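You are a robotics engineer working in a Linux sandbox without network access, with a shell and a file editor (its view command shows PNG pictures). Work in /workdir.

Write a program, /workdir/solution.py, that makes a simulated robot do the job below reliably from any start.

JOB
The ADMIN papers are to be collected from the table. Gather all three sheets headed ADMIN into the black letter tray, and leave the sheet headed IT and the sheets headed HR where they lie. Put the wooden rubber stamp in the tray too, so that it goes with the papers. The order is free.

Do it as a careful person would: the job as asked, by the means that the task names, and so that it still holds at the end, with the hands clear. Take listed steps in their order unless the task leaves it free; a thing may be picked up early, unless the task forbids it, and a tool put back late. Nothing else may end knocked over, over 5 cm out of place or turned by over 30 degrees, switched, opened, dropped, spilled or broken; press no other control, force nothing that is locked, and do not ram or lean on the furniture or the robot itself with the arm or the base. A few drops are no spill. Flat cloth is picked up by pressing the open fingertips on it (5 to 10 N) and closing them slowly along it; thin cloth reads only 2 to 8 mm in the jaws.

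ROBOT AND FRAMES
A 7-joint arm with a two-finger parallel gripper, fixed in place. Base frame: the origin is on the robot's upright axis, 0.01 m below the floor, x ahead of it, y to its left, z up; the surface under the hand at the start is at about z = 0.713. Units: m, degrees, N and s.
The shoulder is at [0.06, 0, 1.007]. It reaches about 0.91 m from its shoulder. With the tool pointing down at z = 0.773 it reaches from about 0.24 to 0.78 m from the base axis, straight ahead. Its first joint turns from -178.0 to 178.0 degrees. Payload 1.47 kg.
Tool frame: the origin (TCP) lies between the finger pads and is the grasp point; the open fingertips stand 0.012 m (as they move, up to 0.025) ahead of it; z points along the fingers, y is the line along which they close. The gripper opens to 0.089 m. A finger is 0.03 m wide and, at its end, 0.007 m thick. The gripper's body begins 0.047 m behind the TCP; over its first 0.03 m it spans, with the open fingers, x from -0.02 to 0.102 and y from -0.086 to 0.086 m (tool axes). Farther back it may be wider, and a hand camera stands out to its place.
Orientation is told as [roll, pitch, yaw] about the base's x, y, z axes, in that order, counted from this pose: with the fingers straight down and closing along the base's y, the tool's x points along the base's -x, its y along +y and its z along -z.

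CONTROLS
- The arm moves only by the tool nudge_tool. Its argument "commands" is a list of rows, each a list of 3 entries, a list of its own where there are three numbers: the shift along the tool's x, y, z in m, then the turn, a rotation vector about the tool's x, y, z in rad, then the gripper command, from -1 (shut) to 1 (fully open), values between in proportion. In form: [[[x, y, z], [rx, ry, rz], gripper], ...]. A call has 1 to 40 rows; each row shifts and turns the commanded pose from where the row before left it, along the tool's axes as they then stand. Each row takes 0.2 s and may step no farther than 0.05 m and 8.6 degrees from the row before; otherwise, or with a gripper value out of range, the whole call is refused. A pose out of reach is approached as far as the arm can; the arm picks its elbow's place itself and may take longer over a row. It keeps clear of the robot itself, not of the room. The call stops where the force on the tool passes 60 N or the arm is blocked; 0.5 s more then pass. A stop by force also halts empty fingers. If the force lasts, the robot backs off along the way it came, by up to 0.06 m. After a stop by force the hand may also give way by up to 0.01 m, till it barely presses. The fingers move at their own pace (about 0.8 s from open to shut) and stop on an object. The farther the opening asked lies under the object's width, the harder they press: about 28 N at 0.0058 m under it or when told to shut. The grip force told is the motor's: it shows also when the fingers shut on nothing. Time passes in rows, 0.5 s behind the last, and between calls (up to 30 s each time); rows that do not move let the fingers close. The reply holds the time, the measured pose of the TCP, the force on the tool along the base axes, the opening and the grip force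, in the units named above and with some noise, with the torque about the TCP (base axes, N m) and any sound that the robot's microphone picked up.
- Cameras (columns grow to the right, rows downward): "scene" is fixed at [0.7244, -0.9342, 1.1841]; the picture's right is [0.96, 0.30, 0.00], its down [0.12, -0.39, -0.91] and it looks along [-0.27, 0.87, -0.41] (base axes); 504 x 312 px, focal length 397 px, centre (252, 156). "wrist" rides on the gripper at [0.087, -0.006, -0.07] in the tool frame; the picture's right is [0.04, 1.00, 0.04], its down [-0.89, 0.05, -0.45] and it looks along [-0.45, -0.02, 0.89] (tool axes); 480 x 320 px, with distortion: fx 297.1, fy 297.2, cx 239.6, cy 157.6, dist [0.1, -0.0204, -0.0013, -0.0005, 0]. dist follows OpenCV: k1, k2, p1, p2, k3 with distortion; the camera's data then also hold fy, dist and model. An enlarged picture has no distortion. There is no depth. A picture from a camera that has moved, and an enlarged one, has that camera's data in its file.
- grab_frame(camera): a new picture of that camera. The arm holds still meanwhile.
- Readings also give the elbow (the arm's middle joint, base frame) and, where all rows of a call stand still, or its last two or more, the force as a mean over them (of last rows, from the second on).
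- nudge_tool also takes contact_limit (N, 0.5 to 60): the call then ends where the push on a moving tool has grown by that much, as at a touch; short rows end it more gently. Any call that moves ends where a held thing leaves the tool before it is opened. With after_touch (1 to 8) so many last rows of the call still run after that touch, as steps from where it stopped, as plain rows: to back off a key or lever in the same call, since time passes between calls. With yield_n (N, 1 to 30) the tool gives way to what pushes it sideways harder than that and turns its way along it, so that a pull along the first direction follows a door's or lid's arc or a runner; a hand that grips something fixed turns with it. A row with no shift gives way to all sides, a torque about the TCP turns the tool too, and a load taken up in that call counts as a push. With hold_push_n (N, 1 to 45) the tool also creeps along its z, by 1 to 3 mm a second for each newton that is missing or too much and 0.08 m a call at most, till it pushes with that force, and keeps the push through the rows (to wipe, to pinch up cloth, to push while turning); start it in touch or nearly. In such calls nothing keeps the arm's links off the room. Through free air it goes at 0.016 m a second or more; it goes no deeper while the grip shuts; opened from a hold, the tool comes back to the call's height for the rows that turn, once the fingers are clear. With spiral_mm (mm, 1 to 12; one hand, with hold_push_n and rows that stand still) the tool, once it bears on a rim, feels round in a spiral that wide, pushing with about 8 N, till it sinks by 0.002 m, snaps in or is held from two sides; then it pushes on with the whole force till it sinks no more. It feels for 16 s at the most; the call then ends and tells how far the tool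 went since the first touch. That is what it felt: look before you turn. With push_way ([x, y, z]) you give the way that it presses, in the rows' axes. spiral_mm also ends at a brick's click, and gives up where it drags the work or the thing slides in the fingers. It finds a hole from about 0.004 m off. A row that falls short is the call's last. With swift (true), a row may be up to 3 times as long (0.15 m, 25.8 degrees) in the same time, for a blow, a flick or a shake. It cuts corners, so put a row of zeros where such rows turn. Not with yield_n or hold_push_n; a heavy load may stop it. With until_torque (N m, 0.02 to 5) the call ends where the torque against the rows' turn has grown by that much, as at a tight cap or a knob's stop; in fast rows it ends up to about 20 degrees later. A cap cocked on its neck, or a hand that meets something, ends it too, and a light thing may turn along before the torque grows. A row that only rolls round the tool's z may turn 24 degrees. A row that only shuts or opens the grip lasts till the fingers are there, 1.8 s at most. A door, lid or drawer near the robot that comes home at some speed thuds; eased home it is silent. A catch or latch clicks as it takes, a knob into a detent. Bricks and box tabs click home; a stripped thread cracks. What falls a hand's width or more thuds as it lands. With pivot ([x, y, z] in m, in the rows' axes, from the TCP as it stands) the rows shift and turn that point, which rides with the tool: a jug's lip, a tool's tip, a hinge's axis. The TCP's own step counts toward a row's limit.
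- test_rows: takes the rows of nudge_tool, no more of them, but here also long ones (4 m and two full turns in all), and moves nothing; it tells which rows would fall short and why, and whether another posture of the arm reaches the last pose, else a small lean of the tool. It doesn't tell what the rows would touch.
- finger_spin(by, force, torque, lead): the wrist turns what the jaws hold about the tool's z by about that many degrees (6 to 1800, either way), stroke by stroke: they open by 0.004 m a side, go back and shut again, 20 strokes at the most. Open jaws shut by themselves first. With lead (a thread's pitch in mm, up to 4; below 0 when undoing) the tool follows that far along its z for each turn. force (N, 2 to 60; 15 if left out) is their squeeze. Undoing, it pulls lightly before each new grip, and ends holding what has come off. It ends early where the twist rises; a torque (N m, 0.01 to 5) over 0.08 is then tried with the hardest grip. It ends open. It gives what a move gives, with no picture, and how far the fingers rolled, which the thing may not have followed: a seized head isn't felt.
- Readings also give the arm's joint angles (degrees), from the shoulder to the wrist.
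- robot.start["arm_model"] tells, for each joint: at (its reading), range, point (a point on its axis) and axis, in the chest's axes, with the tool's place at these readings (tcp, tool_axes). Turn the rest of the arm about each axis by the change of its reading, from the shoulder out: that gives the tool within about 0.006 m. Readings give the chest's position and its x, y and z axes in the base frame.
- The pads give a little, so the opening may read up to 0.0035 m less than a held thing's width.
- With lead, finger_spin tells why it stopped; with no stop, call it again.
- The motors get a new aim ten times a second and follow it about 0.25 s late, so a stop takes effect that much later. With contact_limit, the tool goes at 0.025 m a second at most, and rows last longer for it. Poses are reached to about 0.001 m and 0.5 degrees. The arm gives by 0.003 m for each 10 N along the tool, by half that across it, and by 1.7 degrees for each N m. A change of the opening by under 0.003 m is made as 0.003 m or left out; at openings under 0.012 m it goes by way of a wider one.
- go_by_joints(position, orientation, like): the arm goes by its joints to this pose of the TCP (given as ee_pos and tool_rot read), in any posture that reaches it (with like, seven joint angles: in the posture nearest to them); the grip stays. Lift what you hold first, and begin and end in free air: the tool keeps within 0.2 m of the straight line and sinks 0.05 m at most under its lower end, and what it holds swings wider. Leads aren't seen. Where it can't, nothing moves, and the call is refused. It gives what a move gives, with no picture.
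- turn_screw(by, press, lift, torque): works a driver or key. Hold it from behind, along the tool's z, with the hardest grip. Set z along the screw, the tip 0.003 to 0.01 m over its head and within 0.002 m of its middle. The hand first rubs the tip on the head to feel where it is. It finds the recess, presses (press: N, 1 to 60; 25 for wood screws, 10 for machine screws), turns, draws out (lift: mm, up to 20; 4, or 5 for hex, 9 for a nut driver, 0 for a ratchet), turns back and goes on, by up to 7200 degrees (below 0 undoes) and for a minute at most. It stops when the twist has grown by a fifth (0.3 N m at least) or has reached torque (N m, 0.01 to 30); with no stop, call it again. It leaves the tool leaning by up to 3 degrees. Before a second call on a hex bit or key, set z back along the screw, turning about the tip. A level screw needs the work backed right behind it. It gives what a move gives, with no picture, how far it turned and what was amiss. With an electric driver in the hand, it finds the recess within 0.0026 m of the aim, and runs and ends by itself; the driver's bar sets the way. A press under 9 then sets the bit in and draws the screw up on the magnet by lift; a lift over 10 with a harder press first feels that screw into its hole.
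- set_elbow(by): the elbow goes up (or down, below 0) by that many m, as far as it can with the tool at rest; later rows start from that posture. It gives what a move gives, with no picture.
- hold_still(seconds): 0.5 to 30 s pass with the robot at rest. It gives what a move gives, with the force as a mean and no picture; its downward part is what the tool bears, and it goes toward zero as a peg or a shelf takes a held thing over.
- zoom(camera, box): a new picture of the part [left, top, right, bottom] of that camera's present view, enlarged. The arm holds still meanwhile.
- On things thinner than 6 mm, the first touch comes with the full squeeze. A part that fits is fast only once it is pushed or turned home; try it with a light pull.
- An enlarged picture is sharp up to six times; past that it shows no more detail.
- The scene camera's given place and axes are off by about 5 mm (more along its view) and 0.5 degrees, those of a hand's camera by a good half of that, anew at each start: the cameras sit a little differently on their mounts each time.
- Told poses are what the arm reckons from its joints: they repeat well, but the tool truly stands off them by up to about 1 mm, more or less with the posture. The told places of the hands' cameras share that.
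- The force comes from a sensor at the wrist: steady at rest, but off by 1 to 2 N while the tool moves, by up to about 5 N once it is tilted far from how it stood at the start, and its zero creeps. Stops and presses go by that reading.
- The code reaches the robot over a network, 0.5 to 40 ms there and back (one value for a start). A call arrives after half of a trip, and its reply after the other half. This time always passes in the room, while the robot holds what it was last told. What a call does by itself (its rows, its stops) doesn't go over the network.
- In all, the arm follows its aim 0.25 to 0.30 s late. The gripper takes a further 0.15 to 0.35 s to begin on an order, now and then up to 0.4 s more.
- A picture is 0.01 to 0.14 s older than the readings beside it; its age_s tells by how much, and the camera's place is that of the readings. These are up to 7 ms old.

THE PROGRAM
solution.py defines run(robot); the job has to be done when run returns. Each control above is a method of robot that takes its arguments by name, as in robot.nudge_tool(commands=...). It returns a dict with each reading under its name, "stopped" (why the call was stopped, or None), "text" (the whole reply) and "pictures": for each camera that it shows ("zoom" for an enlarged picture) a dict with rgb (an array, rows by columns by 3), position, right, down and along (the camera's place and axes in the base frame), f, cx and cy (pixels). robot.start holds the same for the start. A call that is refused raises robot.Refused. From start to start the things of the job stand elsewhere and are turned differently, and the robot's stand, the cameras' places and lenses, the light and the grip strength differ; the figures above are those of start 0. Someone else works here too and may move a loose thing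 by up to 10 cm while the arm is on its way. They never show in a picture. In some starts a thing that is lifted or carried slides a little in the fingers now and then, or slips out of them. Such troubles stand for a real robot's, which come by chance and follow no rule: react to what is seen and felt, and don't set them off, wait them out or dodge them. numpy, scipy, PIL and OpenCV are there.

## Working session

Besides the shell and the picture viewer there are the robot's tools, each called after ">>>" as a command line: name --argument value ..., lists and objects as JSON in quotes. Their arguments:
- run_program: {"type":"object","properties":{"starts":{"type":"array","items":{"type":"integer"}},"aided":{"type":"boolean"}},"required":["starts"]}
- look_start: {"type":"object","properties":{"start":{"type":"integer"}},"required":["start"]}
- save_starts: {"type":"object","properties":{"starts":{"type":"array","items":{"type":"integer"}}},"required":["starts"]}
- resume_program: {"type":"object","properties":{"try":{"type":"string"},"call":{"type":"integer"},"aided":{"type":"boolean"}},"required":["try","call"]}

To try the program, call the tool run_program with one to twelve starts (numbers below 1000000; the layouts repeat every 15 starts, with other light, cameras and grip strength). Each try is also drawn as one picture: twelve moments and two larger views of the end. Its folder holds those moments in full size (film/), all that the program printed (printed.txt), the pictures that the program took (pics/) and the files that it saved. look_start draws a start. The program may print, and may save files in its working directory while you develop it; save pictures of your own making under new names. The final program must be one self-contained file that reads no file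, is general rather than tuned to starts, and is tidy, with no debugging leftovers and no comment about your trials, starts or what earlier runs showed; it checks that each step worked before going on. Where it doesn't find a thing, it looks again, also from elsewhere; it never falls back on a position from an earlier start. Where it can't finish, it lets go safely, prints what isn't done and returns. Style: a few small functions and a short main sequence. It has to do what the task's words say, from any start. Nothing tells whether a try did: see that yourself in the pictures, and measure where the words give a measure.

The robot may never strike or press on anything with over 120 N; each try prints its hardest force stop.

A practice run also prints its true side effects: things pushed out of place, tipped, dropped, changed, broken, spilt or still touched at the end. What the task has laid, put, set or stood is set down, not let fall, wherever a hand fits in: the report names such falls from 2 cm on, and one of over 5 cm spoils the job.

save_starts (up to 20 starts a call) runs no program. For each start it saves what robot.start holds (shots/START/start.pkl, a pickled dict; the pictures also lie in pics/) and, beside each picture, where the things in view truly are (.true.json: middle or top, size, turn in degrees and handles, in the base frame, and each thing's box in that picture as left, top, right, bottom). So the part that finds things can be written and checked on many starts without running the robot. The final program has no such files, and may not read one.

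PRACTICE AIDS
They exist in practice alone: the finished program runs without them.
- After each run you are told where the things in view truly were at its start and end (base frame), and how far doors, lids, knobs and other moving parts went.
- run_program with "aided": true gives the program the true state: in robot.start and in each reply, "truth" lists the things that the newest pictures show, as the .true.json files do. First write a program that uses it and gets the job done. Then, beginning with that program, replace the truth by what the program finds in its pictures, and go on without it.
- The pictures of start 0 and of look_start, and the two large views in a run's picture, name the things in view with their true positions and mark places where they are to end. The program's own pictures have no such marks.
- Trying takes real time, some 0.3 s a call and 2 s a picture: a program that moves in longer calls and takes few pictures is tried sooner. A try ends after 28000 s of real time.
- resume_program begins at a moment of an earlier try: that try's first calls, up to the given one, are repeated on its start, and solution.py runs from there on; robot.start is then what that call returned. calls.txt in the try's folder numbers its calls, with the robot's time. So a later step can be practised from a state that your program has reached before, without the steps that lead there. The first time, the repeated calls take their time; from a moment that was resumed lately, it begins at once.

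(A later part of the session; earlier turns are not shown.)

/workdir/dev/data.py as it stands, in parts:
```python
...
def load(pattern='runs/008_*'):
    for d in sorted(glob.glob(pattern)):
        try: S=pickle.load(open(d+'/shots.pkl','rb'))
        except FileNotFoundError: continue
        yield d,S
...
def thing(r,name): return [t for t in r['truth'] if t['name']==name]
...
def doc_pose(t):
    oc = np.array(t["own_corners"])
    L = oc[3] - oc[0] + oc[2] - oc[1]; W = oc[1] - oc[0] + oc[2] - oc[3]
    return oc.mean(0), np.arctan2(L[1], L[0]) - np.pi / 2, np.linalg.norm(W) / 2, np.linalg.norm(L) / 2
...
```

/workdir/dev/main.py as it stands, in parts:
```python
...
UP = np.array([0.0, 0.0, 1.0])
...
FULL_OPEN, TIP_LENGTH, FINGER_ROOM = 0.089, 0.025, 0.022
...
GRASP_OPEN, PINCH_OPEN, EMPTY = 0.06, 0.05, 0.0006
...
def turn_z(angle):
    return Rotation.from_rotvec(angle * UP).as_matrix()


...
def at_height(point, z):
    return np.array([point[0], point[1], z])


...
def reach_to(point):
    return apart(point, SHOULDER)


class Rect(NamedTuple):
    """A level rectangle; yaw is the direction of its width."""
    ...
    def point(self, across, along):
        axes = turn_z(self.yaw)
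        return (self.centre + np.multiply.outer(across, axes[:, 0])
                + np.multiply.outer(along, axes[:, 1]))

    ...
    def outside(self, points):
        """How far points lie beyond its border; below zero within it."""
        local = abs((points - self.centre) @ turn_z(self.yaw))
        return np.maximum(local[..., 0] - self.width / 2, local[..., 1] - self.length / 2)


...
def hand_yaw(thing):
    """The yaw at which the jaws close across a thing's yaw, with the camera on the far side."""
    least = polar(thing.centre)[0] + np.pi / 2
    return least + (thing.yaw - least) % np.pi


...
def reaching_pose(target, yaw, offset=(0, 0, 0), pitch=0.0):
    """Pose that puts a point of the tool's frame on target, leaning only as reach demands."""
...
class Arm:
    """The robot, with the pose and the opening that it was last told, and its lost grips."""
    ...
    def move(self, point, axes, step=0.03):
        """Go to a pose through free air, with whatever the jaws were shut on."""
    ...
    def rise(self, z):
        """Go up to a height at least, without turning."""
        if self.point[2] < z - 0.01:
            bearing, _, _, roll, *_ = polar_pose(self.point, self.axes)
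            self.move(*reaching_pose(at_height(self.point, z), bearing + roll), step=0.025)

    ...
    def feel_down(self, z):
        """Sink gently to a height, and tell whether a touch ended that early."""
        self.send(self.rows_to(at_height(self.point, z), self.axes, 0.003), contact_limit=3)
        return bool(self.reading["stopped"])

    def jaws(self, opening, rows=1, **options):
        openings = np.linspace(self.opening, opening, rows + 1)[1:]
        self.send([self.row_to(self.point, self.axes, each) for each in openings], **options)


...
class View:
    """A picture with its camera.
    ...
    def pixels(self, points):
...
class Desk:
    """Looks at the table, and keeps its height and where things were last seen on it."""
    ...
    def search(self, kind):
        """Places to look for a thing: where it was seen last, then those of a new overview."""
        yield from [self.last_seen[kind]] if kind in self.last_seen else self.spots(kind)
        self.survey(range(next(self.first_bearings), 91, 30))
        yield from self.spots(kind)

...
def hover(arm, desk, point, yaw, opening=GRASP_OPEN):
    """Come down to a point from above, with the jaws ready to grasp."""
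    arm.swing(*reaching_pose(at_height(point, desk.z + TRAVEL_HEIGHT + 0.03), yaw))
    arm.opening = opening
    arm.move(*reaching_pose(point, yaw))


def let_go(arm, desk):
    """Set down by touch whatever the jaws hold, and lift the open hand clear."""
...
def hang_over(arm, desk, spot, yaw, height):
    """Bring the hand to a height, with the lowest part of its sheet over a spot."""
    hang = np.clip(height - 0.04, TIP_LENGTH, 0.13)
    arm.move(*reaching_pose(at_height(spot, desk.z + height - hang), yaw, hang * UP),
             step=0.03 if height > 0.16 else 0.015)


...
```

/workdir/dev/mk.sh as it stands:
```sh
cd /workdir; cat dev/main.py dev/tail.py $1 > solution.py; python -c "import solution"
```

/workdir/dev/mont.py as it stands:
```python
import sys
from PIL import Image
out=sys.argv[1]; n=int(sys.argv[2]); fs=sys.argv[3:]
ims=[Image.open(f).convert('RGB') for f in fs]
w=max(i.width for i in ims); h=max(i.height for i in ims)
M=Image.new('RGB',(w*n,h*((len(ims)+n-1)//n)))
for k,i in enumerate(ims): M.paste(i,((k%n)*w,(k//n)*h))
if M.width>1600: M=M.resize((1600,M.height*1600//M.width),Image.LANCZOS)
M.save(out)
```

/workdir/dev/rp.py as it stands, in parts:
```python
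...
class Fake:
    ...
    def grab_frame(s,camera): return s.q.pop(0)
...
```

>>> resume_program --try "022_start9010" --call 99 --aided true

```text
start 9010: the program ran to its end; ended at 182 s after 1 calls; force stops 0; side effects: admin is still touched; picture: runs/023_start9010/film.png
truly, at the start (base frame, m): document middle [0.367, -0.297, 0.813], its own corners [[0.208, -0.411, 0.813], [0.422, -0.485, 0.813], [0.526, -0.183, 0.815], [0.312, -0.109, 0.813]], 100% lying open; tray top [0.205, -0.737, 0.817], turned 131.0 degrees; document middle [0.456, -0.344, 0.814], its own corners [[0.297, -0.459, 0.814], [0.511, -0.531, 0.813], [0.614, -0.229, 0.813], [0.4, -0.156, 0.813]], 100% lying open; document middle [0.542, -0.389, 0.813], its own corners [[0.377, -0.493, 0.813], [0.585, -0.58, 0.819], [0.708, -0.286, 0.816], [0.5, -0.198, 0.813]], 100% lying open; rubber stamp middle [0.08, -0.508, 0.854], turned 69.0 degrees
truly, at the end (base frame, m): document middle [0.192, -0.744, 0.824], its own corners [[0.002, -0.762, 0.818], [0.153, -0.93, 0.822], [0.382, -0.726, 0.828], [0.232, -0.559, 0.819]], 100% lying open; tray top [0.205, -0.737, 0.817], turned 131.0 degrees; document middle [0.202, -0.732, 0.818], its own corners [[0.01, -0.745, 0.817], [0.155, -0.918, 0.817], [0.395, -0.718, 0.817], [0.249, -0.545, 0.817]], 100% lying open; document middle [0.221, -0.716, 0.898], its own corners [[0.113, -0.68, 0.847], [0.28, -0.825, 0.853], [0.316, -0.794, 0.838], [0.164, -0.631, 0.819]], 23% lying open; rubber stamp middle [0.08, -0.508, 0.854], turned 69.0 degrees; letter tray middle [0.205, -0.737, 0.85], turned 131.0 degrees; black clip jaw middle [0.418, -0.931, 0.826], turned to -0.0 degrees (shut 0.0, open 30.0); letter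 clip middle [0.418, -0.938, 0.821], turned 180.0 degrees; clear key middle [0.116, -1.013, 0.829], slid to -0.0 (shut 0.0, open 0.002); one key middle [0.138, -1.03, 0.829], slid to -0.0 (shut 0.0, open 0.002); marker cap middle [0.491, -0.871, 0.82], turned -33.0 degrees; punch lever middle [-0.061, -0.938, 0.883], turned to -0.0 degrees (shut 0.0, open 30.0); marker middle [0.519, -0.829, 0.82], turned -33.0 degrees; four key middle [0.16, -1.047, 0.829], slid to -0.0 (shut 0.0, open 0.002); zero key middle [0.098, -1.036, 0.829], slid to -0.0 (shut 0.0, open 0.002); hole punch middle [-0.063, -0.928, 0.838], turned -167.0 degrees
truly, parts that move: punch lever turns from 0 (shut) to 30 (open) degrees: -0 at the start, -0 to -0 on the way, -0 at the end; black clip jaw turns from 0 (shut) to 30 (open) degrees: -0 at the start, -0 to -0 on the way, -0 at the end; clear key slides from 0 (shut) to 2 (open) mm: -0 at the start, -0 to -0 on the way, -0 at the end; one key slides from 0 (shut) to 2 (open) mm: -0 at the start, -0 to -0 on the way, -0 at the end; four key slides from 0 (shut) to 2 (open) mm: -0 at the start, -0 to -0 on the way, -0 at the end; zero key slides from 0 (shut) to 2 (open) mm: -0 at the start, -0 to -0 on the way, -0 at the end; two key slides from 0 (shut) to 2 (open) mm: -0 at the start, -0 to -0 on the way, -0 at the end; seven key slides from 0 (shut) to 2 (open) mm: -0 at the start, -0 to -0 on the way, -0 at the end
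tcp [ 18. -20. 167.]
      (+114 +170   1) (-112 +166   5) (-108 -141  11) (+117 -137   2) top 38 1.00
      (+122 +152   0) (-104 +156   0) (-110 -156   0) (+116 -159   0) top 13 1.00
      (+103  +32  30) (-116   +1  36) (-116  -46  22) (+107  -39   2) top 175 0.23
```

```bash
cd /workdir && cat > dev/x7.py <<'E'
FLAP=0.07
def _state(r, place, end, which):
    h=which(r); oc=np.array(h['own_corners'])-place.centre; p=oc@turn_z(place.yaw)*[1,end,1]
    p=p[np.argsort(_ORDER)]
    return ' '.join('(%+4.0f %+4.0f %3.0f)'%tuple(q*1000) for q in p)+' top %.0f %.2f'%((h['top_z']-place.centre[2])*1000,h['lies_open'])
def _rect(t):
    oc = np.array(t["own_corners"]); L = oc[3] - oc[0] + oc[2] - oc[1]; W = oc[1] - oc[0] + oc[2] - oc[3]
    return Rect(oc.mean(0), np.arctan2(L[1], L[0]) - np.pi / 2, np.linalg.norm(W) / 2, np.linalg.norm(L) / 2)
def _docs(r): return [t for t in r['truth'] if t['name']=='document']
def _run(robot):
    global _ORDER
    arm=Arm(robot); desk=Desk(arm); desk.z=min(t['centre'][2] for t in _docs(robot.start))
    arm.rise(desk.z+0.38)
    for k in (1,0,2):
        r=robot.grab_frame(camera='scene'); v=View(r['pictures']['scene'])
        sheet=_rect(_docs(r)[k]); sheet=sheet._replace(yaw=hand_yaw(sheet))
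        tt=[t for t in r['truth'] if t['name']=='tray'][0]
        tray=Rect(np.array(tt['top']),np.radians(tt['yaw']),*tt['size']); tray=tray._replace(yaw=hand_yaw(tray))
        end=min((1,-1),key=lambda e:reach_to(tray.point(0,e*0.1)))
        p=(np.array(_docs(r)[k]['own_corners'])-sheet.centre)@turn_z(sheet.yaw); _ORDER=np.sign(p[:,1])*end*2+np.sign(p[:,0])
        d=sheet.length/2-FLAP
        if k==1: print('tray',tt['size'],'sheet %.3f'%sheet.length,'hand at the', 'back' if np.cos(tray.yaw-np.radians(tt['yaw']))*end>0 else 'lip')
        hover(arm,desk,sheet.point(0,end*d)+0.04*UP,sheet.yaw,PINCH_OPEN)
        arm.feel_down(desk.z); arm.jaws(arm.opening,3,hold_push_n=6); arm.jaws(0,12,hold_push_n=6)
        arm.move(*reaching_pose(sheet.point(0,end*d)+0.12*UP,sheet.yaw),step=0.025)
        arm.move(*reaching_pose(sheet.centre+0.34*UP,sheet.yaw),step=0.025)
        u,w=np.int32(v.pixels(tray.centre+0.1*UP)).tolist(); u=min(max(u,150),354); w=min(max(w,95),217)
        def show(tag):
            r=robot.zoom(camera='scene',box=[u-150,w-93,u+150,w+93])
            r=r if len(_docs(r))==3 else robot.grab_frame(camera='scene')
            q=(arm.point-tray.centre)@turn_z(tray.yaw)*[1,end,1]*1000
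            print('%4s tcp (%+3.0f %+4.0f %3.0f) lean %+3.0f %+3.0f |'%(tag,*q,*np.degrees(np.arcsin(arm.axes[2,:2]*[1,end]))),_state(r,tray,end,lambda r:_docs(r)[k]))
        for along,height in ((-0.16,0.34),(-0.16,0.25),(-0.08,0.19),(0.005,0.11),(0,0.05)):
            hang=np.clip(height-0.03,TIP_LENGTH,0.2)
            arm.move(*reaching_pose(at_height(tray.point(0,end*(d+along)),desk.z+height-hang),tray.yaw,hang*UP),step=0.03 if height>0.2 else 0.015)
            if height<0.3: show(height)
        arm.jaws(GRASP_OPEN+0.01,6); let_go(arm,desk); show('up')
    r=robot.grab_frame(camera='scene')
    for k in (1,0,2): print('END',_state(r,tray,end,lambda r:_docs(r)[k]))
_print=print
def print(*a):
    with open('out.txt','a') as f: _print(*a,file=f)
def _log(*a):
    with open('log.txt','a') as f: _print(*a,file=f)
E
sh dev/mk.sh dev/x7.py
```

```text
(no output)
```

>>> run_program --starts '[9010,9008,7015,9000]' --aided true

```text
start 9010: the program crashed; ended at 16 s after 8 calls; force stops 0; side effects: none; picture: runs/024_start9010/film.png
truly, at the start (base frame, m): document middle [0.367, -0.297, 0.813], its own corners [[0.208, -0.411, 0.813], [0.422, -0.485, 0.813], [0.526, -0.183, 0.815], [0.312, -0.109, 0.813]], 100% lying open; tray top [0.205, -0.737, 0.817], turned 131.0 degrees; document middle [0.456, -0.344, 0.814], its own corners [[0.297, -0.459, 0.814], [0.511, -0.531, 0.813], [0.614, -0.229, 0.813], [0.4, -0.156, 0.813]], 100% lying open; document middle [0.542, -0.389, 0.813], its own corners [[0.377, -0.493, 0.813], [0.585, -0.58, 0.819], [0.708, -0.286, 0.816], [0.5, -0.198, 0.813]], 100% lying open; rubber stamp middle [0.08, -0.508, 0.854], turned 69.0 degrees
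truly, at the end (base frame, m): document middle [0.365, -0.291, 0.813], its own corners [[0.2, -0.397, 0.813], [0.41, -0.482, 0.813], [0.529, -0.185, 0.817], [0.32, -0.101, 0.813]], 100% lying open; tray top [0.205, -0.737, 0.817], turned 131.0 degrees; document middle [0.448, -0.342, 0.815], its own corners [[0.282, -0.444, 0.814], [0.489, -0.533, 0.813], [0.614, -0.24, 0.83], [0.408, -0.151, 0.814]], 100% lying open; document middle [0.535, -0.393, 0.813], its own corners [[0.364, -0.488, 0.813], [0.568, -0.585, 0.819], [0.706, -0.298, 0.816], [0.503, -0.2, 0.813]], 100% lying open; rubber stamp middle [0.08, -0.508, 0.854], turned 69.0 degrees
Traceback (most recent call last):
  File "solution.py", line 878, in run
    try: _run(_Proxy(robot))
         ~~~~^^^^^^^^^^^^^^^
  File "solution.py", line 905, in _run
    arm.move(*reaching_pose(sheet.point(0,end*d)+0.12*UP,sheet.yaw),step=0.025)
    ~~~~~~~~^^^^^^^^^^^^^^^^^^^^^^^^^^^^^^^^^^^^^^^^^^^^^^^^^^^^^^^^^^^^^^^^^^^
  File "solution.py", line 185, in move
    raise Setback("the grip is lost")
<run_path>.Setback: the grip is lost

start 9008: the program ran to its end; ended at 125 s after 65 calls; force stops 0; side effects: none; picture: runs/024_start9008/film.png
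truly, at the start (base frame, m): document middle [0.463, 0.016, 0.73], its own corners [[0.433, -0.158, 0.73], [0.617, -0.07, 0.731], [0.492, 0.19, 0.732], [0.308, 0.102, 0.731]], 100% lying open; tray top [0.692, -0.299, 0.734], turned -173.0 degrees; document middle [0.549, 0.042, 0.731], its own corners [[0.52, -0.133, 0.732], [0.703, -0.044, 0.731], [0.578, 0.216, 0.731], [0.395, 0.127, 0.731]], 100% lying open; document middle [0.634, 0.067, 0.73], its own corners [[0.593, -0.104, 0.73], [0.782, -0.028, 0.736], [0.674, 0.239, 0.733], [0.485, 0.163, 0.73]], 100% lying open; rubber stamp middle [0.408, -0.289, 0.768], turned -131.0 degrees
truly, at the end (base frame, m): document middle [0.697, -0.298, 0.742], its own corners [[0.622, -0.455, 0.735], [0.823, -0.418, 0.739], [0.773, -0.146, 0.754], [0.575, -0.183, 0.734]], 100% lying open; tray top [0.692, -0.299, 0.734], turned -173.0 degrees; document middle [0.68, -0.309, 0.738], its own corners [[0.59, -0.458, 0.735], [0.793, -0.44, 0.734], [0.766, -0.166, 0.755], [0.571, -0.182, 0.734]], 98% lying open; document middle [0.69, -0.296, 0.746], its own corners [[0.605, -0.446, 0.735], [0.807, -0.423, 0.74], [0.774, -0.149, 0.769], [0.577, -0.178, 0.734]], 98% lying open; rubber stamp middle [0.408, -0.289, 0.768], turned -131.0 degrees; letter tray middle [0.692, -0.299, 0.762], turned -173.0 degrees; marker middle [0.897, -0.229, 0.737], turned 12.0 degrees; marker cap middle [0.906, -0.275, 0.737], turned 11.0 degrees; marker middle [0.93, -0.232, 0.737], turned 8.0 degrees; black clip jaw middle [0.904, -0.362, 0.742], turned to -0.0 degrees (shut 0.0, open 30.0); marker cap middle [0.935, -0.278, 0.737], turned 7.0 degrees; letter clip middle [0.91, -0.365, 0.738], turned -116.0 degrees; marker middle [0.959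, -0.22, 0.737], turned 1.0 degrees; marker cap middle [0.958, -0.266, 0.737], turned 0.0 degrees; lid middle [0.317, -0.462, 0.934], turned -144.0 degrees
truly, parts that move: black clip jaw turns from 0 (shut) to 30 (open) degrees: -0 at the start, -0 to -0 on the way, -0 at the end; clear key slides from 0 (shut) to 2 (open) mm: -0 at the start, -0 to -0 on the way, -0 at the end; punch lever turns from 0 (shut) to 30 (open) degrees: -0 at the start, -0 to -0 on the way, -0 at the end; one key slides from 0 (shut) to 2 (open) mm: -0 at the start, -0 to -0 on the way, -0 at the end; two key slides from 0 (shut) to 2 (open) mm: -0 at the start, -0 to -0 on the way, -0 at the end; four key slides from 0 (shut) to 2 (open) mm: -0 at the start, -0 to -0 on the way, -0 at the end; zero key slides from 0 (shut) to 2 (open) mm: -0 at the start, -0 to -0 on the way, -0 at the end; equals key slides from 0 (shut) to 2 (open) mm: -0 at the start, -0 to -0 on the way, -0 at the end

start 7015: the program crashed; ended at 18 s after 8 calls; force stops 0; side effects: none; picture: runs/024_start7015/film.png
truly, at the start (base frame, m): document middle [0.367, -0.297, 0.813], its own corners [[0.208, -0.411, 0.813], [0.422, -0.485, 0.813], [0.526, -0.183, 0.815], [0.312, -0.109, 0.813]], 100% lying open; tray top [0.205, -0.737, 0.817], turned 131.0 degrees; document middle [0.456, -0.344, 0.814], its own corners [[0.297, -0.459, 0.814], [0.511, -0.531, 0.813], [0.614, -0.229, 0.813], [0.4, -0.156, 0.813]], 100% lying open; document middle [0.542, -0.389, 0.813], its own corners [[0.377, -0.493, 0.813], [0.585, -0.58, 0.819], [0.708, -0.286, 0.816], [0.5, -0.198, 0.813]], 100% lying open; rubber stamp middle [0.08, -0.508, 0.854], turned 69.0 degrees
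truly, at the end (base frame, m): document middle [0.365, -0.293, 0.813], its own corners [[0.201, -0.4, 0.813], [0.411, -0.483, 0.814], [0.528, -0.185, 0.815], [0.318, -0.103, 0.813]], 100% lying open; tray top [0.205, -0.737, 0.817], turned 131.0 degrees; document middle [0.447, -0.341, 0.815], its own corners [[0.278, -0.439, 0.814], [0.484, -0.532, 0.813], [0.614, -0.24, 0.813], [0.407, -0.151, 0.813]], 100% lying open; document middle [0.536, -0.393, 0.813], its own corners [[0.366, -0.49, 0.813], [0.571, -0.585, 0.819], [0.706, -0.296, 0.816], [0.501, -0.2, 0.813]], 100% lying open; rubber stamp middle [0.08, -0.508, 0.854], turned 69.0 degrees
Traceback (most recent call last):
  File "solution.py", line 878, in run
    try: _run(_Proxy(robot))
         ~~~~^^^^^^^^^^^^^^^
  File "solution.py", line 905, in _run
    arm.move(*reaching_pose(sheet.point(0,end*d)+0.12*UP,sheet.yaw),step=0.025)
    ~~~~~~~~^^^^^^^^^^^^^^^^^^^^^^^^^^^^^^^^^^^^^^^^^^^^^^^^^^^^^^^^^^^^^^^^^^^
  File "solution.py", line 185, in move
    raise Setback("the grip is lost")
<run_path>.Setback: the grip is lost

start 9000: the program ran to its end; ended at 114 s after 65 calls; force stops 0; side effects: none; picture: runs/024_start9000/film.png
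truly, at the start (base frame, m): document middle [0.459, 0.059, 0.713], its own corners [[0.419, -0.106, 0.713], [0.602, -0.033, 0.713], [0.498, 0.225, 0.715], [0.316, 0.152, 0.714]], 100% lying open; tray top [0.516, -0.28, 0.716], turned 90.0 degrees; document middle [0.544, 0.078, 0.714], its own corners [[0.505, -0.087, 0.714], [0.687, -0.013, 0.713], [0.582, 0.244, 0.714], [0.4, 0.17, 0.714]], 100% lying open; document middle [0.627, 0.098, 0.713], its own corners [[0.577, -0.065, 0.713], [0.763, -0.004, 0.718], [0.677, 0.26, 0.715], [0.49, 0.199, 0.713]], 100% lying open; rubber stamp middle [0.317, -0.114, 0.749], turned 107.0 degrees; letter tray middle [0.516, -0.28, 0.744], turned 90.0 degrees
truly, at the end (base frame, m): document middle [0.497, -0.275, 0.727], its own corners [[0.372, -0.191, 0.758], [0.371, -0.372, 0.723], [0.637, -0.362, 0.721], [0.621, -0.167, 0.724]], 91% lying open; tray top [0.516, -0.28, 0.716], turned 90.0 degrees; document middle [0.501, -0.274, 0.719], its own corners [[0.358, -0.191, 0.721], [0.385, -0.385, 0.72], [0.647, -0.358, 0.717], [0.627, -0.162, 0.717]], 100% lying open; document middle [0.49, -0.29, 0.738], its own corners [[0.377, -0.187, 0.789], [0.355, -0.369, 0.723], [0.614, -0.398, 0.721], [0.628, -0.202, 0.719]], 95% lying open; rubber stamp middle [0.317, -0.114, 0.749], turned 107.0 degrees; letter tray middle [0.516, -0.28, 0.744], turned 90.0 degrees; punch lever middle [0.582, -0.576, 0.774], turned to -0.0 degrees (shut 0.0, open 30.0); punch pins middle [0.559, -0.597, 0.752], slid to -0.0 (shut 0.0, open 0.008); hole punch middle [0.576, -0.582, 0.735], turned -48.0 degrees
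truly, parts that move: punch lever turns from 0 (shut) to 30 (open) degrees: -0 at the start, -0 to -0 on the way, -0 at the end; black clip jaw turns from 0 (shut) to 30 (open) degrees: -0 at the start, -0 to -0 on the way, -0 at the end; punch pins slides from 0 (shut) to 8 (open) mm: -0 at the start, -0 to -0 on the way, -0 at the end; clear key slides from 0 (shut) to 2 (open) mm: -0 at the start, -0 to -0 on the way, -0 at the end; one key slides from 0 (shut) to 2 (open) mm: -0 at the start, -0 to -0 on the way, -0 at the end; four key slides from 0 (shut) to 2 (open) mm: -0 at the start, -0 to -0 on the way, -0 at the end; ink pad lid turns from 0 (shut) to 180 (open) degrees: -0 at the start, -0 to -0 on the way, -0 at the end
```

```bash
cd /workdir && cat > dev/h3.py <<'E'
import sys,re; sys.path.insert(0,'dev')
from data import *
from scipy.spatial.transform import Rotation as Ro
rows=[]
for pat in sys.argv[1:]:
  for d,S in load(pat):
    if 'truth' not in S[0][1]: continue
    z0=min(t['centre'][2] for t in thing(S[0][1],'document'))
    log=[l for l in open(d+'/log.txt') if re.search(r'#\d+ ',l)]
    for i,l in enumerate(log):
        if 'file_sheet/change' in l:
            r=S[int(l.split('shot ')[1])][1]
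            pin=[m for m in log[:i] if 'pinch_sheet' in m][-5:]
            g=[m for m in log[:i] if 'pinch_sheet/glance' in m][-1]; r0=S[int(g.split('shot ')[1])][1]
            val=lambda m,k: eval(re.search(r' %s=(\[.*?\]|\S+)'%k,m).group(1))
            cl=[m for m in pin if 'jaws' in m]
            P=np.array(r['pose']['ee_pos']); A=Ro.from_euler('xyz',r['pose']['tool_rot'],degrees=True).as_matrix()@np.diag([-1,1,-1])
            h=min(thing(r,'document'),key=lambda t:np.linalg.norm(t['centre']-P))
            c=(np.array(h['own_corners'])-P)@A*1000
            P0=np.array(val(cl[0],'p')); h0=min(thing(r0,'document'),key=lambda t:np.linalg.norm(t['centre']-P0)); c0,y0,w0,l0=doc_pose(h0)
            off=(P0-c0)[:2]@np.array([[np.cos(y0),-np.sin(y0)],[np.sin(y0),np.cos(y0)]])*1000
            rows.append((abs(c[:,1]).mean(),'%s mid %+3.0f leany %+3.0f L %.3f open %.3f off %+3.0f %+3.0f z %.1f -> %.1f F %4.1f t %.1f o %.4f'%(d[5:8]+d[14:].rjust(5),c[:,1].mean(),np.degrees(np.arcsin(A[2,1])),l0,val(cl[0],'o'),*off,1000*(P0[2]-z0),1000*(val(cl[-1],'p')[2]-z0),val(cl[-1],'F')[2],val(cl[-1],'t')-val(cl[0],'t'),r['pose']['opening'])))
for w,s in sorted(rows): print('%3.0f'%w,s)
E
python dev/h3.py 'runs/012_*' 'runs/013_*' 2>&1 | head -70
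```

```text
 28 013 6009 mid  -3 leany  -0 L 0.304 open 0.050 off  +2  +0 z 24.1 -> 25.9 F  6.1 t 5.8 o 0.0016
 43 013  136 mid  -6 leany  +7 L 0.304 open 0.050 off  +2  -1 z 23.1 -> 24.7 F  6.2 t 7.9 o 0.0020
 49 013  136 mid  -2 leany  +5 L 0.305 open 0.050 off  +0  -2 z 23.6 -> 25.2 F  6.2 t 8.2 o 0.0015
 50 013  155 mid  -6 leany  -2 L 0.279 open 0.050 off  +1  +1 z 23.5 -> 25.2 F  6.2 t 8.1 o 0.0017
 52 013 5018 mid  +3 leany  +3 L 0.288 open 0.050 off  +0  -0 z 23.7 -> 25.7 F  6.2 t 6.0 o 0.0016
 52 013 6009 mid  +3 leany  +0 L 0.305 open 0.050 off  +1  +1 z 24.3 -> 26.2 F  6.2 t 4.9 o 0.0016
 55 013 3003 mid -15 leany  -0 L 0.276 open 0.050 off  +2  -1 z 23.1 -> 24.9 F  6.2 t 6.4 o 0.0017
 59 013  105 mid -27 leany  -0 L 0.279 open 0.050 off  +3  -2 z 22.7 -> 24.7 F  6.2 t 5.1 o 0.0017
 61 013  155 mid  -5 leany  -1 L 0.279 open 0.050 off  +1  +1 z 23.2 -> 25.1 F  6.1 t 10.2 o 0.0019
 66 013 8021 mid  -9 leany  -0 L 0.275 open 0.050 off  +1  +0 z 23.5 -> 25.2 F  6.2 t 5.8 o 0.0016
 68 013 3003 mid  +0 leany  +0 L 0.276 open 0.050 off  +1  -1 z 23.4 -> 25.1 F  6.3 t 7.2 o 0.0017
 70 013 7015 mid  -1 leany  +8 L 0.320 open 0.050 off  -0  -0 z 23.4 -> 25.0 F  6.2 t 5.8 o 0.0017
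 73 013 4011 mid  -3 leany  +2 L 0.307 open 0.050 off  +1  -1 z 22.8 -> 24.6 F  6.2 t 6.3 o 0.0016
 74 013  109 mid +12 leany -10 L 0.311 open 0.050 off  -1  -1 z 22.8 -> 24.9 F  6.1 t 8.1 o 0.0020
 76 013 4011 mid  -3 leany  +2 L 0.307 open 0.050 off  +2  -1 z 23.0 -> 24.8 F  6.2 t 6.4 o 0.0016
 81 013 5018 mid  -5 leany  +3 L 0.287 open 0.050 off  +1  -1 z 23.7 -> 25.3 F  6.1 t 8.1 o 0.0016
 82 013 5018 mid  -1 leany  +2 L 0.288 open 0.050 off  +1  -1 z 23.6 -> 25.7 F  6.2 t 3.8 o 0.0016
 85 013 4011 mid  +4 leany  +2 L 0.307 open 0.050 off  -0  -0 z 23.2 -> 24.9 F  6.3 t 5.6 o 0.0016
 87 013 8021 mid  -1 leany  -0 L 0.275 open 0.050 off  +1  +1 z 23.7 -> 25.5 F  6.3 t 4.5 o 0.0016
 87 013 3003 mid  -3 leany  +0 L 0.275 open 0.050 off  +1  -0 z 23.1 -> 24.9 F  6.2 t 4.7 o 0.0017
 98 013  155 mid -24 leany  -2 L 0.279 open 0.050 off  +1  +1 z 23.2 -> 24.9 F  6.0 t 5.7 o 0.0017
103 013  109 mid +11 leany -11 L 0.312 open 0.050 off  -1  -0 z 23.1 -> 24.9 F  6.2 t 6.2 o 0.0017
105 013  105 mid  -1 leany  -0 L 0.278 open 0.051 off  +1  -1 z 22.9 -> 24.8 F  6.5 t 3.5 o 0.0017
106 013 8021 mid  +1 leany  -0 L 0.276 open 0.050 off  +1  +1 z 23.5 -> 25.3 F  6.3 t 6.1 o 0.0016
108 013  136 mid  +9 leany  +5 L 0.304 open 0.050 off  +2  -2 z 23.1 -> 25.1 F  6.2 t 6.2 o 0.0015
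108 013 7015 mid  -3 leany  +8 L 0.319 open 0.050 off  +1  -0 z 22.8 -> 24.5 F  6.1 t 15.6 o 0.0017
112 013 6009 mid  +9 leany  +0 L 0.305 open 0.050 off  +2  -0 z 23.9 -> 25.8 F  6.1 t 6.1 o 0.0016
117 013  105 mid  +1 leany  -0 L 0.278 open 0.050 off  +2  -1 z 23.0 -> 24.6 F  6.1 t 5.0 o 0.0017
118 013 7015 mid  +8 leany  +9 L 0.319 open 0.050 off  +1  -1 z 23.1 -> 25.0 F  6.2 t 8.7 o 0.0017
133 013  109 mid  -0 leany -11 L 0.311 open 0.050 off  +1  -1 z 22.7 -> 24.7 F  6.2 t 6.1 o 0.0017
```

```bash
cd /workdir && cat > dev/x8.py <<'E'
def _docs(r): return [t for t in r['truth'] if t['name']=='document']
def _run(robot):
    arm=Arm(robot); arm.opening=0; desk=None
    r=robot.grab_frame(camera='scene'); tt=[t for t in r['truth'] if t['name']=='tray'][0]
    tray=Rect(np.array(tt['top']),np.radians(tt['yaw']),*tt['size']); z=tray.centre[2]-0.003
    k=int(np.argmin([np.linalg.norm(t['centre']-arm.point) for t in _docs(r)]))
    def loc(t): return (np.array(t['own_corners'])-tray.centre)@turn_z(tray.yaw)*1000
    def held():
        h=_docs(robot.grab_frame(camera='scene'))[k]; c=np.int32(np.round((np.array(h['own_corners'])-arm.point)@arm.axes*1000)); return 'y %s z %s'%(c[:,1],c[:,2])
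    if arm.point[2]<z+0.05:
        p0,a0=arm.point.copy(),arm.axes.copy()
        for tag in ('plain','press6','press20','rock15','rock30'):
            if tag!='plain':
                arm.move(p0+0.15*UP,a0); arm.move(p0+0.012*UP,a0,step=0.015); arm.feel_down(z)
                arm.jaws(0,5,hold_push_n=20 if tag=='press20' else 6)
            if 'rock' in tag:
                n=int(tag[4:])//5
                robot.nudge_tool(commands=[[[0,0,0],[s*0.0873,0,0],-1] for s in [1]*n+[-1]*2*n+[1]*n],pivot=[0,0,0.025],hold_push_n=6)
            arm.rise(z+0.25); print(tag,held())
        return
    def show(tag):
        D=_docs(robot.grab_frame(camera='scene')); pile=[t for j,t in enumerate(D) if j!=k and tray.outside(np.array(t['centre']))<0]
        top=max(pile,key=lambda t:t['top_z']); c=loc(D[k])
        print('%8s tcp %+3.0f lean %+3.0f legs %s z %s open %.2f | pile %s ridge %.0f'%(tag,1000*(arm.point-tray.centre)@turn_z(tray.yaw)[:,1],np.degrees(np.arcsin(arm.axes[:,2]@turn_z(tray.yaw)[:,1])),np.int32(c[:,1]),np.int32(c[:,2]),D[k]['lies_open'],[int(loc(t)[:,1].mean()) for t in pile],1000*(top['top_z']-tray.centre[2])))
        return (loc(top)[:,1].mean()-c[:,1].mean())/1000
    class D: pass
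    desk=D(); desk.z=z
    along=0
    for off in (0,0.01,-0.01,0.02,-0.02,0.03,-0.03):
        hang_over(arm,desk,tray.point(0,along),hand_yaw(tray),0.23); along+=show('hang')+off
        for h in (0.23,0.17,0.12,0.054): hang_over(arm,desk,tray.point(0,along),hand_yaw(tray),h)
        show('%+.0f'%(off*1000))
        for h in (0.12,0.17): hang_over(arm,desk,tray.point(0,along),hand_yaw(tray),h)
E
sh dev/mk.sh dev/x8.py
```

```text
(no output)
```

>>> resume_program --try "022_start9010" --call 96 --aided true

```text
start 9010: the program ran to its end; ended at 241 s after 64 calls; force stops 0; side effects: admin is still touched; picture: runs/025_start9010/film.png
truly, at the start (base frame, m): document middle [0.367, -0.297, 0.813], its own corners [[0.208, -0.411, 0.813], [0.422, -0.485, 0.813], [0.526, -0.183, 0.815], [0.312, -0.109, 0.813]], 100% lying open; tray top [0.205, -0.737, 0.817], turned 131.0 degrees; document middle [0.456, -0.344, 0.814], its own corners [[0.297, -0.459, 0.814], [0.511, -0.531, 0.813], [0.614, -0.229, 0.813], [0.4, -0.156, 0.813]], 100% lying open; document middle [0.542, -0.389, 0.813], its own corners [[0.377, -0.493, 0.813], [0.585, -0.58, 0.819], [0.708, -0.286, 0.816], [0.5, -0.198, 0.813]], 100% lying open; rubber stamp middle [0.08, -0.508, 0.854], turned 69.0 degrees
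truly, at the end (base frame, m): document middle [0.218, -0.757, 0.823], its own corners [[0.026, -0.769, 0.818], [0.17, -0.943, 0.818], [0.41, -0.744, 0.827], [0.266, -0.572, 0.818]], 100% lying open; tray top [0.205, -0.737, 0.817], turned 131.0 degrees; document middle [0.217, -0.749, 0.819], its own corners [[0.026, -0.768, 0.817], [0.177, -0.936, 0.817], [0.409, -0.729, 0.817], [0.257, -0.561, 0.817]], 100% lying open; document middle [0.225, -0.716, 0.919], its own corners [[0.062, -0.705, 0.891], [0.22, -0.864, 0.89], [0.362, -0.775, 0.897], [0.265, -0.579, 0.847]], 67% lying open; rubber stamp middle [0.08, -0.508, 0.854], turned 69.0 degrees; letter tray middle [0.205, -0.737, 0.85], turned 131.0 degrees; black clip jaw middle [0.418, -0.931, 0.826], turned to -0.0 degrees (shut 0.0, open 30.0); letter clip middle [0.418, -0.938, 0.821], turned 180.0 degrees; marker cap middle [0.491, -0.871, 0.82], turned -33.0 degrees; marker middle [0.519, -0.829, 0.82], turned -33.0 degrees; clear key middle [0.116, -1.013, 0.829], slid to -0.0 (shut 0.0, open 0.002); one key middle [0.138, -1.03, 0.829], slid to -0.0 (shut 0.0, open 0.002); marker cap middle [0.511, -0.897, 0.82], turned -37.0 degrees; four key middle [0.16, -1.047, 0.829], slid to -0.0 (shut 0.0, open 0.002); punch lever middle [-0.061, -0.938, 0.883], turned to -0.0 degrees (shut 0.0, open 30.0); marker middle [0.542, -0.856, 0.82], turned -37.0 degrees
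truly, parts that move: punch lever turns from 0 (shut) to 30 (open) degrees: -0 at the start, -0 to -0 on the way, -0 at the end; black clip jaw turns from 0 (shut) to 30 (open) degrees: -0 at the start, -0 to -0 on the way, -0 at the end; clear key slides from 0 (shut) to 2 (open) mm: -0 at the start, -0 to -0 on the way, -0 at the end; one key slides from 0 (shut) to 2 (open) mm: -0 at the start, -0 to -0 on the way, -0 at the end; four key slides from 0 (shut) to 2 (open) mm: -0 at the start, -0 to -0 on the way, -0 at the end; zero key slides from 0 (shut) to 2 (open) mm: -0 at the start, -0 to -0 on the way, -0 at the end; two key slides from 0 (shut) to 2 (open) mm: -0 at the start, -0 to -0 on the way, -0 at the end; seven key slides from 0 (shut) to 2 (open) mm: -0 at the start, -0 to -0 on the way, -0 at the end
    hang tcp -15 lean  +7 legs [ 18  30 -30 -30] z [42 89 85 40] open 0.17 | pile [6, -8] ridge 42
      +0 tcp  +8 lean  +5 legs [ 145  149  -17 -142] z [ 5 38 56 49] open 0.81 | pile [9, -7] ridge 28
    hang tcp  -7 lean  +7 legs [ 82  85 -30 -82] z [ 67 117 118  53] open 0.48 | pile [9, -6] ridge 37
     +10 tcp +13 lean  +5 legs [ 153  151   -8 -138] z [ 9 17 56 40] open 0.81 | pile [13, -2] ridge 33
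    hang tcp  -1 lean  +7 legs [ 81  79 -21 -47] z [ 59 110 113  43] open 0.39 | pile [13, -1] ridge 39
     -10 tcp  -5 lean  +4 legs [ 133  132  -31 -155] z [ 8 25 55 42] open 0.81 | pile [11, -2] ridge 18
    hang tcp -18 lean  +7 legs [ 67  68 -48 -80] z [ 64 113 124  52] open 0.45 | pile [6, -2] ridge 31
     +20 tcp +19 lean  +6 legs [ 158  157   -4 -134] z [ 8 19 58 41] open 0.81 | pile [11, 1] ridge 42
    hang tcp  +4 lean  +8 legs [ 99  95 -21 -51] z [ 68 116 123  45] open 0.45 | pile [12, 2] ridge 50
     -20 tcp -19 lean  +3 legs [ 117  122  -47 -172] z [ 6 37 52 28] open 0.81 | pile [8, 1] ridge 46
    hang tcp -30 lean  +6 legs [ 63  64 -59 -96] z [ 73 118 126  55] open 0.48 | pile [5, 0] ridge 48
     +30 tcp +23 lean  +6 legs [162 163 -30 -98] z [ 5 20 52 58] open 0.77 | pile [12, 0] ridge 59
    hang tcp  +8 lean  +8 legs [143 126 -25 -77] z [123 144 127  68] open 0.61 | pile [9, 3] ridge 26
     -30 tcp -37 lean  +2 legs [  98  103  -94 -165] z [ 6 34 47 53] open 0.79 | pile [4, 0] ridge 26
```

>>> resume_program --try "022_start9008" --call 66 --aided true

```text
start 9008: the program ran to its end; ended at 180 s after 64 calls; force stops 0; side effects: admin is still touched; picture: runs/026_start9008/film.png
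truly, at the start (base frame, m): document middle [0.463, 0.016, 0.73], its own corners [[0.433, -0.158, 0.73], [0.617, -0.07, 0.731], [0.492, 0.19, 0.732], [0.308, 0.102, 0.731]], 100% lying open; tray top [0.692, -0.299, 0.734], turned -173.0 degrees; document middle [0.549, 0.042, 0.731], its own corners [[0.52, -0.133, 0.732], [0.703, -0.044, 0.731], [0.578, 0.216, 0.731], [0.395, 0.127, 0.731]], 100% lying open; document middle [0.634, 0.067, 0.73], its own corners [[0.593, -0.104, 0.73], [0.782, -0.028, 0.736], [0.674, 0.239, 0.733], [0.485, 0.163, 0.73]], 100% lying open; rubber stamp middle [0.408, -0.289, 0.768], turned -131.0 degrees
truly, at the end (base frame, m): document middle [0.689, -0.288, 0.843], its own corners [[0.59, -0.282, 0.789], [0.793, -0.272, 0.807], [0.781, -0.202, 0.82], [0.583, -0.236, 0.795]], 44% lying open; tray top [0.692, -0.299, 0.734], turned -173.0 degrees; document middle [0.682, -0.282, 0.736], its own corners [[0.608, -0.436, 0.736], [0.808, -0.398, 0.734], [0.756, -0.127, 0.734], [0.556, -0.167, 0.734]], 100% lying open; document middle [0.634, 0.066, 0.731], its own corners [[0.592, -0.105, 0.73], [0.781, -0.03, 0.736], [0.676, 0.237, 0.733], [0.487, 0.163, 0.73]], 100% lying open; rubber stamp middle [0.408, -0.289, 0.768], turned -131.0 degrees; letter tray middle [0.692, -0.299, 0.762], turned -173.0 degrees; black clip jaw middle [0.904, -0.362, 0.742], turned to -0.0 degrees (shut 0.0, open 30.0); marker cap middle [0.906, -0.275, 0.737], turned 11.0 degrees; letter clip middle [0.91, -0.365, 0.738], turned -116.0 degrees; marker middle [0.897, -0.229, 0.737], turned 12.0 degrees; marker cap middle [0.935, -0.278, 0.737], turned 7.0 degrees; marker middle [0.93, -0.232, 0.737], turned 8.0 degrees; clear key middle [0.789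, -0.575, 0.745], slid to -0.0 (shut 0.0, open 0.002); marker cap middle [0.958, -0.266, 0.737], turned 0.0 degrees; one key middle [0.813, -0.585, 0.745], slid to -0.0 (shut 0.0, open 0.002); marker middle [0.959, -0.22, 0.737], turned 1.0 degrees
truly, parts that move: black clip jaw turns from 0 (shut) to 30 (open) degrees: -0 at the start, -0 to -0 on the way, -0 at the end; clear key slides from 0 (shut) to 2 (open) mm: -0 at the start, -0 to -0 on the way, -0 at the end; one key slides from 0 (shut) to 2 (open) mm: -0 at the start, -0 to -0 on the way, -0 at the end; silver clip jaw turns from 0 (shut) to 30 (open) degrees: -0 at the start, -0 to -0 on the way, -0 at the end; two key slides from 0 (shut) to 2 (open) mm: -0 at the start, -0 to -0 on the way, -0 at the end; four key slides from 0 (shut) to 2 (open) mm: -0 at the start, -0 to -0 on the way, -0 at the end; five key slides from 0 (shut) to 2 (open) mm: -0 at the start, -0 to -0 on the way, -0 at the end
    hang tcp  -2 lean  +1 legs [ 20  22 -71 -40] z [74 80 97 78] open 0.27 | pile [4] ridge 20
      +0 tcp +22 lean  +0 legs [137 120 -93 -99] z [1 6 7 2] open 0.83 | pile [12] ridge 14
    hang tcp +17 lean  +2 legs [ 42  37 -28 -21] z [71 80 87 75] open 0.22 | pile [11] ridge 21
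     +10 tcp +36 lean  +0 legs [-14  52 -74 -94] z [ 3  0 24 34] open 0.53 | pile [-19] ridge 16
    hang tcp +30 lean  +3 legs [-12  19 -74 -48] z [ 90 119 135  97] open 0.38 | pile [-22] ridge 18
     -10 tcp +32 lean  +0 legs [-14  36 -88 -95] z [ 5  0 17 43] open 0.52 | pile [-16] ridge 13
    hang tcp +27 lean  +3 legs [-19   3 -78 -61] z [ 99 124 139 104] open 0.40 | pile [-22] ridge 18
     +20 tcp +68 lean  +3 legs [ 28  64 -51 -57] z [ 0  0 23 15] open 0.52 | pile [-4] ridge 15
    hang tcp +59 lean  +4 legs [ 19  37 -41 -24] z [ 95 128 138  97] open 0.38 | pile [-4] ridge 18
     -20 tcp +47 lean  +1 legs [  4  39 -77 -81] z [ 2  0 16 23] open 0.52 | pile [-2] ridge 12
    hang tcp +39 lean  +3 legs [ -4  12 -64 -50] z [100 128 140 104] open 0.40 | pile [-7] ridge 18
     +30 tcp +94 lean  +5 legs [ -6  35 -23 -30] z [ 5  0 60 31] open 0.53 | pile [-28] ridge 27
    hang tcp +83 lean  +6 legs [ 34  50 -21  -9] z [ 99 138 147 103] open 0.41 | pile [-26] ridge 19
     -30 tcp +27 lean  +0 legs [ -15   13  -95 -100] z [ 8  0 21 10] open 0.50 | pile [-14] ridge 13
```

>>> resume_program --try "022_start9010" --call 94 --aided true

```text
start 9010: the program ran to its end; ended at 222 s after 29 calls; force stops 0; side effects: admin is still touched; picture: runs/027_start9010/film.png
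truly, at the start (base frame, m): document middle [0.367, -0.297, 0.813], its own corners [[0.208, -0.411, 0.813], [0.422, -0.485, 0.813], [0.526, -0.183, 0.815], [0.312, -0.109, 0.813]], 100% lying open; tray top [0.205, -0.737, 0.817], turned 131.0 degrees; document middle [0.456, -0.344, 0.814], its own corners [[0.297, -0.459, 0.814], [0.511, -0.531, 0.813], [0.614, -0.229, 0.813], [0.4, -0.156, 0.813]], 100% lying open; document middle [0.542, -0.389, 0.813], its own corners [[0.377, -0.493, 0.813], [0.585, -0.58, 0.819], [0.708, -0.286, 0.816], [0.5, -0.198, 0.813]], 100% lying open; rubber stamp middle [0.08, -0.508, 0.854], turned 69.0 degrees
truly, at the end (base frame, m): document middle [0.198, -0.739, 0.827], its own corners [[0.009, -0.753, 0.817], [0.158, -0.924, 0.82], [0.387, -0.721, 0.828], [0.235, -0.555, 0.819]], 99% lying open; tray top [0.205, -0.737, 0.817], turned 131.0 degrees; document middle [0.208, -0.727, 0.819], its own corners [[0.016, -0.738, 0.817], [0.16, -0.913, 0.817], [0.399, -0.715, 0.817], [0.254, -0.543, 0.817]], 100% lying open; document middle [0.549, -0.387, 1.056], its own corners [[0.388, -0.429, 1.053], [0.556, -0.529, 1.109], [0.715, -0.372, 1.036], [0.556, -0.246, 1.123]], 69% lying open; rubber stamp middle [0.08, -0.508, 0.854], turned 69.0 degrees; document middle [0.844, -0.548, 0.813], its own corners [[0.649, -0.542, 0.814], [0.773, -0.731, 0.815], [1.04, -0.554, 0.813], [0.915, -0.366, 0.819]], 100% lying open
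truly, parts that move: punch lever turns from 0 (shut) to 30 (open) degrees: -0 at the start, -0 to -0 on the way, -0 at the end; black clip jaw turns from 0 (shut) to 30 (open) degrees: -0 at the start, -0 to -0 on the way, -0 at the end; clear key slides from 0 (shut) to 2 (open) mm: -0 at the start, -0 to -0 on the way, -0 at the end; one key slides from 0 (shut) to 2 (open) mm: -0 at the start, -0 to -0 on the way, -0 at the end; four key slides from 0 (shut) to 2 (open) mm: -0 at the start, -0 to -0 on the way, -0 at the end; zero key slides from 0 (shut) to 2 (open) mm: -0 at the start, -0 to -0 on the way, -0 at the end; two key slides from 0 (shut) to 2 (open) mm: -0 at the start, -0 to -0 on the way, -0 at the end; seven key slides from 0 (shut) to 2 (open) mm: -0 at the start, -0 to -0 on the way, -0 at the end
plain y [ 12  38 -27 -35] z [164 163 164 161]
press6 y [  78  141  -64 -108] z [ 49  74 126 134]
press20 y [  79  124  -86 -151] z [-24 -16  40 -38]
rock15 y [  87  124  -86 -155] z [-11 -34  44 -26]
rock30 y [  96  124  -82 -137] z [ 11 -45  28 -60]
```

```bash
cd /workdir && cat > dev/x9.py <<'E'
def _docs(r): return [t for t in r['truth'] if t['name']=='document']
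def _run(robot):
    arm=Arm(robot); arm.opening=0
    r=robot.grab_frame(camera='scene'); tt=[t for t in r['truth'] if t['name']=='tray'][0]
    tray=Rect(np.array(tt['top']),np.radians(tt['yaw']),*tt['size']); z=tray.centre[2]-0.003
    k=int(np.argmin([np.linalg.norm(t['centre']-arm.point) for t in _docs(r)]))
    def held():
        h=_docs(robot.grab_frame(camera='scene'))[k]; c=np.int32(np.round((np.array(h['own_corners'])-arm.point)@arm.axes*1000)); return 'h %.1f o %.4f y %s z %s'%(1000*(arm.reading['ee_pos'][2]-z),arm.reading['opening'],c[:,1],c[:,2])
    p0,a0=arm.point.copy(),arm.axes.copy()
    u,w=np.int32(View(r['pictures']['scene']).pixels(p0)).tolist()
    def show(tag):
        robot.zoom(camera='scene',box=[u-64,w-35,u+64,w+45]); robot.grab_frame(camera='wrist'); print(tag,held())
    show('pinched')
    if LIFT:
        arm.move(p0+LIFT*UP,a0,step=0.025); show('lifted'); arm.move(p0+0.012*UP,a0,step=0.015); arm.feel_down(z)
    arm.jaws(0,5,hold_push_n=PRESS); show('pressed')
    for h in (0.05,0.1,0.25): arm.rise(z+h); show('up')
LIFT,PRESS=0,15
E
sh dev/mk.sh dev/x9.py
```

```text
(no output)
```

>>> resume_program --try "022_start9010" --call 94 --aided true

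```text
start 9010: the program ran to its end; ended at 179 s after 20 calls; force stops 0; side effects: admin is still touched; picture: runs/028_start9010/film.png
truly, at the start (base frame, m): document middle [0.367, -0.297, 0.813], its own corners [[0.208, -0.411, 0.813], [0.422, -0.485, 0.813], [0.526, -0.183, 0.815], [0.312, -0.109, 0.813]], 100% lying open; tray top [0.205, -0.737, 0.817], turned 131.0 degrees; document middle [0.456, -0.344, 0.814], its own corners [[0.297, -0.459, 0.814], [0.511, -0.531, 0.813], [0.614, -0.229, 0.813], [0.4, -0.156, 0.813]], 100% lying open; document middle [0.542, -0.389, 0.813], its own corners [[0.377, -0.493, 0.813], [0.585, -0.58, 0.819], [0.708, -0.286, 0.816], [0.5, -0.198, 0.813]], 100% lying open; rubber stamp middle [0.08, -0.508, 0.854], turned 69.0 degrees
truly, at the end (base frame, m): document middle [0.198, -0.739, 0.827], its own corners [[0.009, -0.753, 0.817], [0.158, -0.924, 0.82], [0.387, -0.721, 0.828], [0.235, -0.555, 0.819]], 99% lying open; tray top [0.205, -0.737, 0.817], turned 131.0 degrees; document middle [0.208, -0.727, 0.819], its own corners [[0.016, -0.738, 0.817], [0.16, -0.913, 0.817], [0.399, -0.715, 0.817], [0.254, -0.543, 0.817]], 100% lying open; document middle [0.542, -0.387, 0.974], its own corners [[0.433, -0.356, 0.899], [0.629, -0.465, 0.9], [0.656, -0.407, 0.899], [0.45, -0.316, 0.902]], 18% lying open; rubber stamp middle [0.08, -0.508, 0.854], turned 69.0 degrees; document middle [0.844, -0.548, 0.813], its own corners [[0.649, -0.542, 0.814], [0.773, -0.731, 0.815], [1.04, -0.554, 0.813], [0.915, -0.366, 0.819]], 100% lying open
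pinched h 24.4 o 0.0020 y [ 140  139 -140 -139] z [25 20 21 25]
pressed h 24.3 o 0.0020 y [ 140  140 -139 -139] z [25 20 20 25]
up h 39.2 o 0.0020 y [ 135  136 -136 -136] z [40 34 37 40]
up h 99.2 o 0.0020 y [  96  111  -94 -119] z [101 101 101  99]
up h 248.9 o 0.0020 y [ 12  37 -27 -32] z [165 164 165 162]
```

>>> resume_program --try "022_start9008" --call 64 --aided true

```text
start 9008: the program ran to its end; ended at 115 s after 20 calls; force stops 0; side effects: admin is still touched; picture: runs/029_start9008/film.png
truly, at the start (base frame, m): document middle [0.463, 0.016, 0.73], its own corners [[0.433, -0.158, 0.73], [0.617, -0.07, 0.731], [0.492, 0.19, 0.732], [0.308, 0.102, 0.731]], 100% lying open; tray top [0.692, -0.299, 0.734], turned -173.0 degrees; document middle [0.549, 0.042, 0.731], its own corners [[0.52, -0.133, 0.732], [0.703, -0.044, 0.731], [0.578, 0.216, 0.731], [0.395, 0.127, 0.731]], 100% lying open; document middle [0.634, 0.067, 0.73], its own corners [[0.593, -0.104, 0.73], [0.782, -0.028, 0.736], [0.674, 0.239, 0.733], [0.485, 0.163, 0.73]], 100% lying open; rubber stamp middle [0.408, -0.289, 0.768], turned -131.0 degrees
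truly, at the end (base frame, m): document middle [0.462, 0.018, 0.898], its own corners [[0.379, -0.044, 0.83], [0.568, 0.029, 0.832], [0.537, 0.095, 0.835], [0.357, 0.004, 0.833]], 21% lying open; tray top [0.692, -0.299, 0.734], turned -173.0 degrees; document middle [0.692, -0.304, 0.737], its own corners [[0.601, -0.449, 0.736], [0.804, -0.432, 0.734], [0.783, -0.159, 0.734], [0.58, -0.176, 0.734]], 98% lying open; document middle [0.634, 0.066, 0.731], its own corners [[0.592, -0.105, 0.73], [0.781, -0.03, 0.736], [0.676, 0.237, 0.733], [0.487, 0.163, 0.73]], 100% lying open; rubber stamp middle [0.408, -0.289, 0.768], turned -131.0 degrees
truly, parts that move: black clip jaw turns from 0 (shut) to 30 (open) degrees: -0 at the start, -0 to -0 on the way, -0 at the end; clear key slides from 0 (shut) to 2 (open) mm: -0 at the start, -0 to -0 on the way, -0 at the end; one key slides from 0 (shut) to 2 (open) mm: -0 at the start, -0 to -0 on the way, -0 at the end
pinched h 24.5 o 0.0014 y [ 126  126 -125 -126] z [26 20 18 24]
pressed h 24.5 o 0.0014 y [ 126  126 -125 -126] z [26 19 18 24]
up h 42.9 o 0.0014 y [ 120  120 -122 -122] z [44 38 37 43]
up h 99.7 o 0.0014 y [  85  101  -81 -106] z [101 100  96  99]
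up h 249.1 o 0.0014 y [ 19  33 -40 -34] z [151 149 146 148]
```

```bash
cd /workdir && python dev/mont.py v/a.png 5 $(for d in runs/028_* runs/029_*; do ls $d/pics/*zoom.png | tail -5;  ls $d/pics/*wrist.png | tail -5; done)
```

```text
(no output)
```

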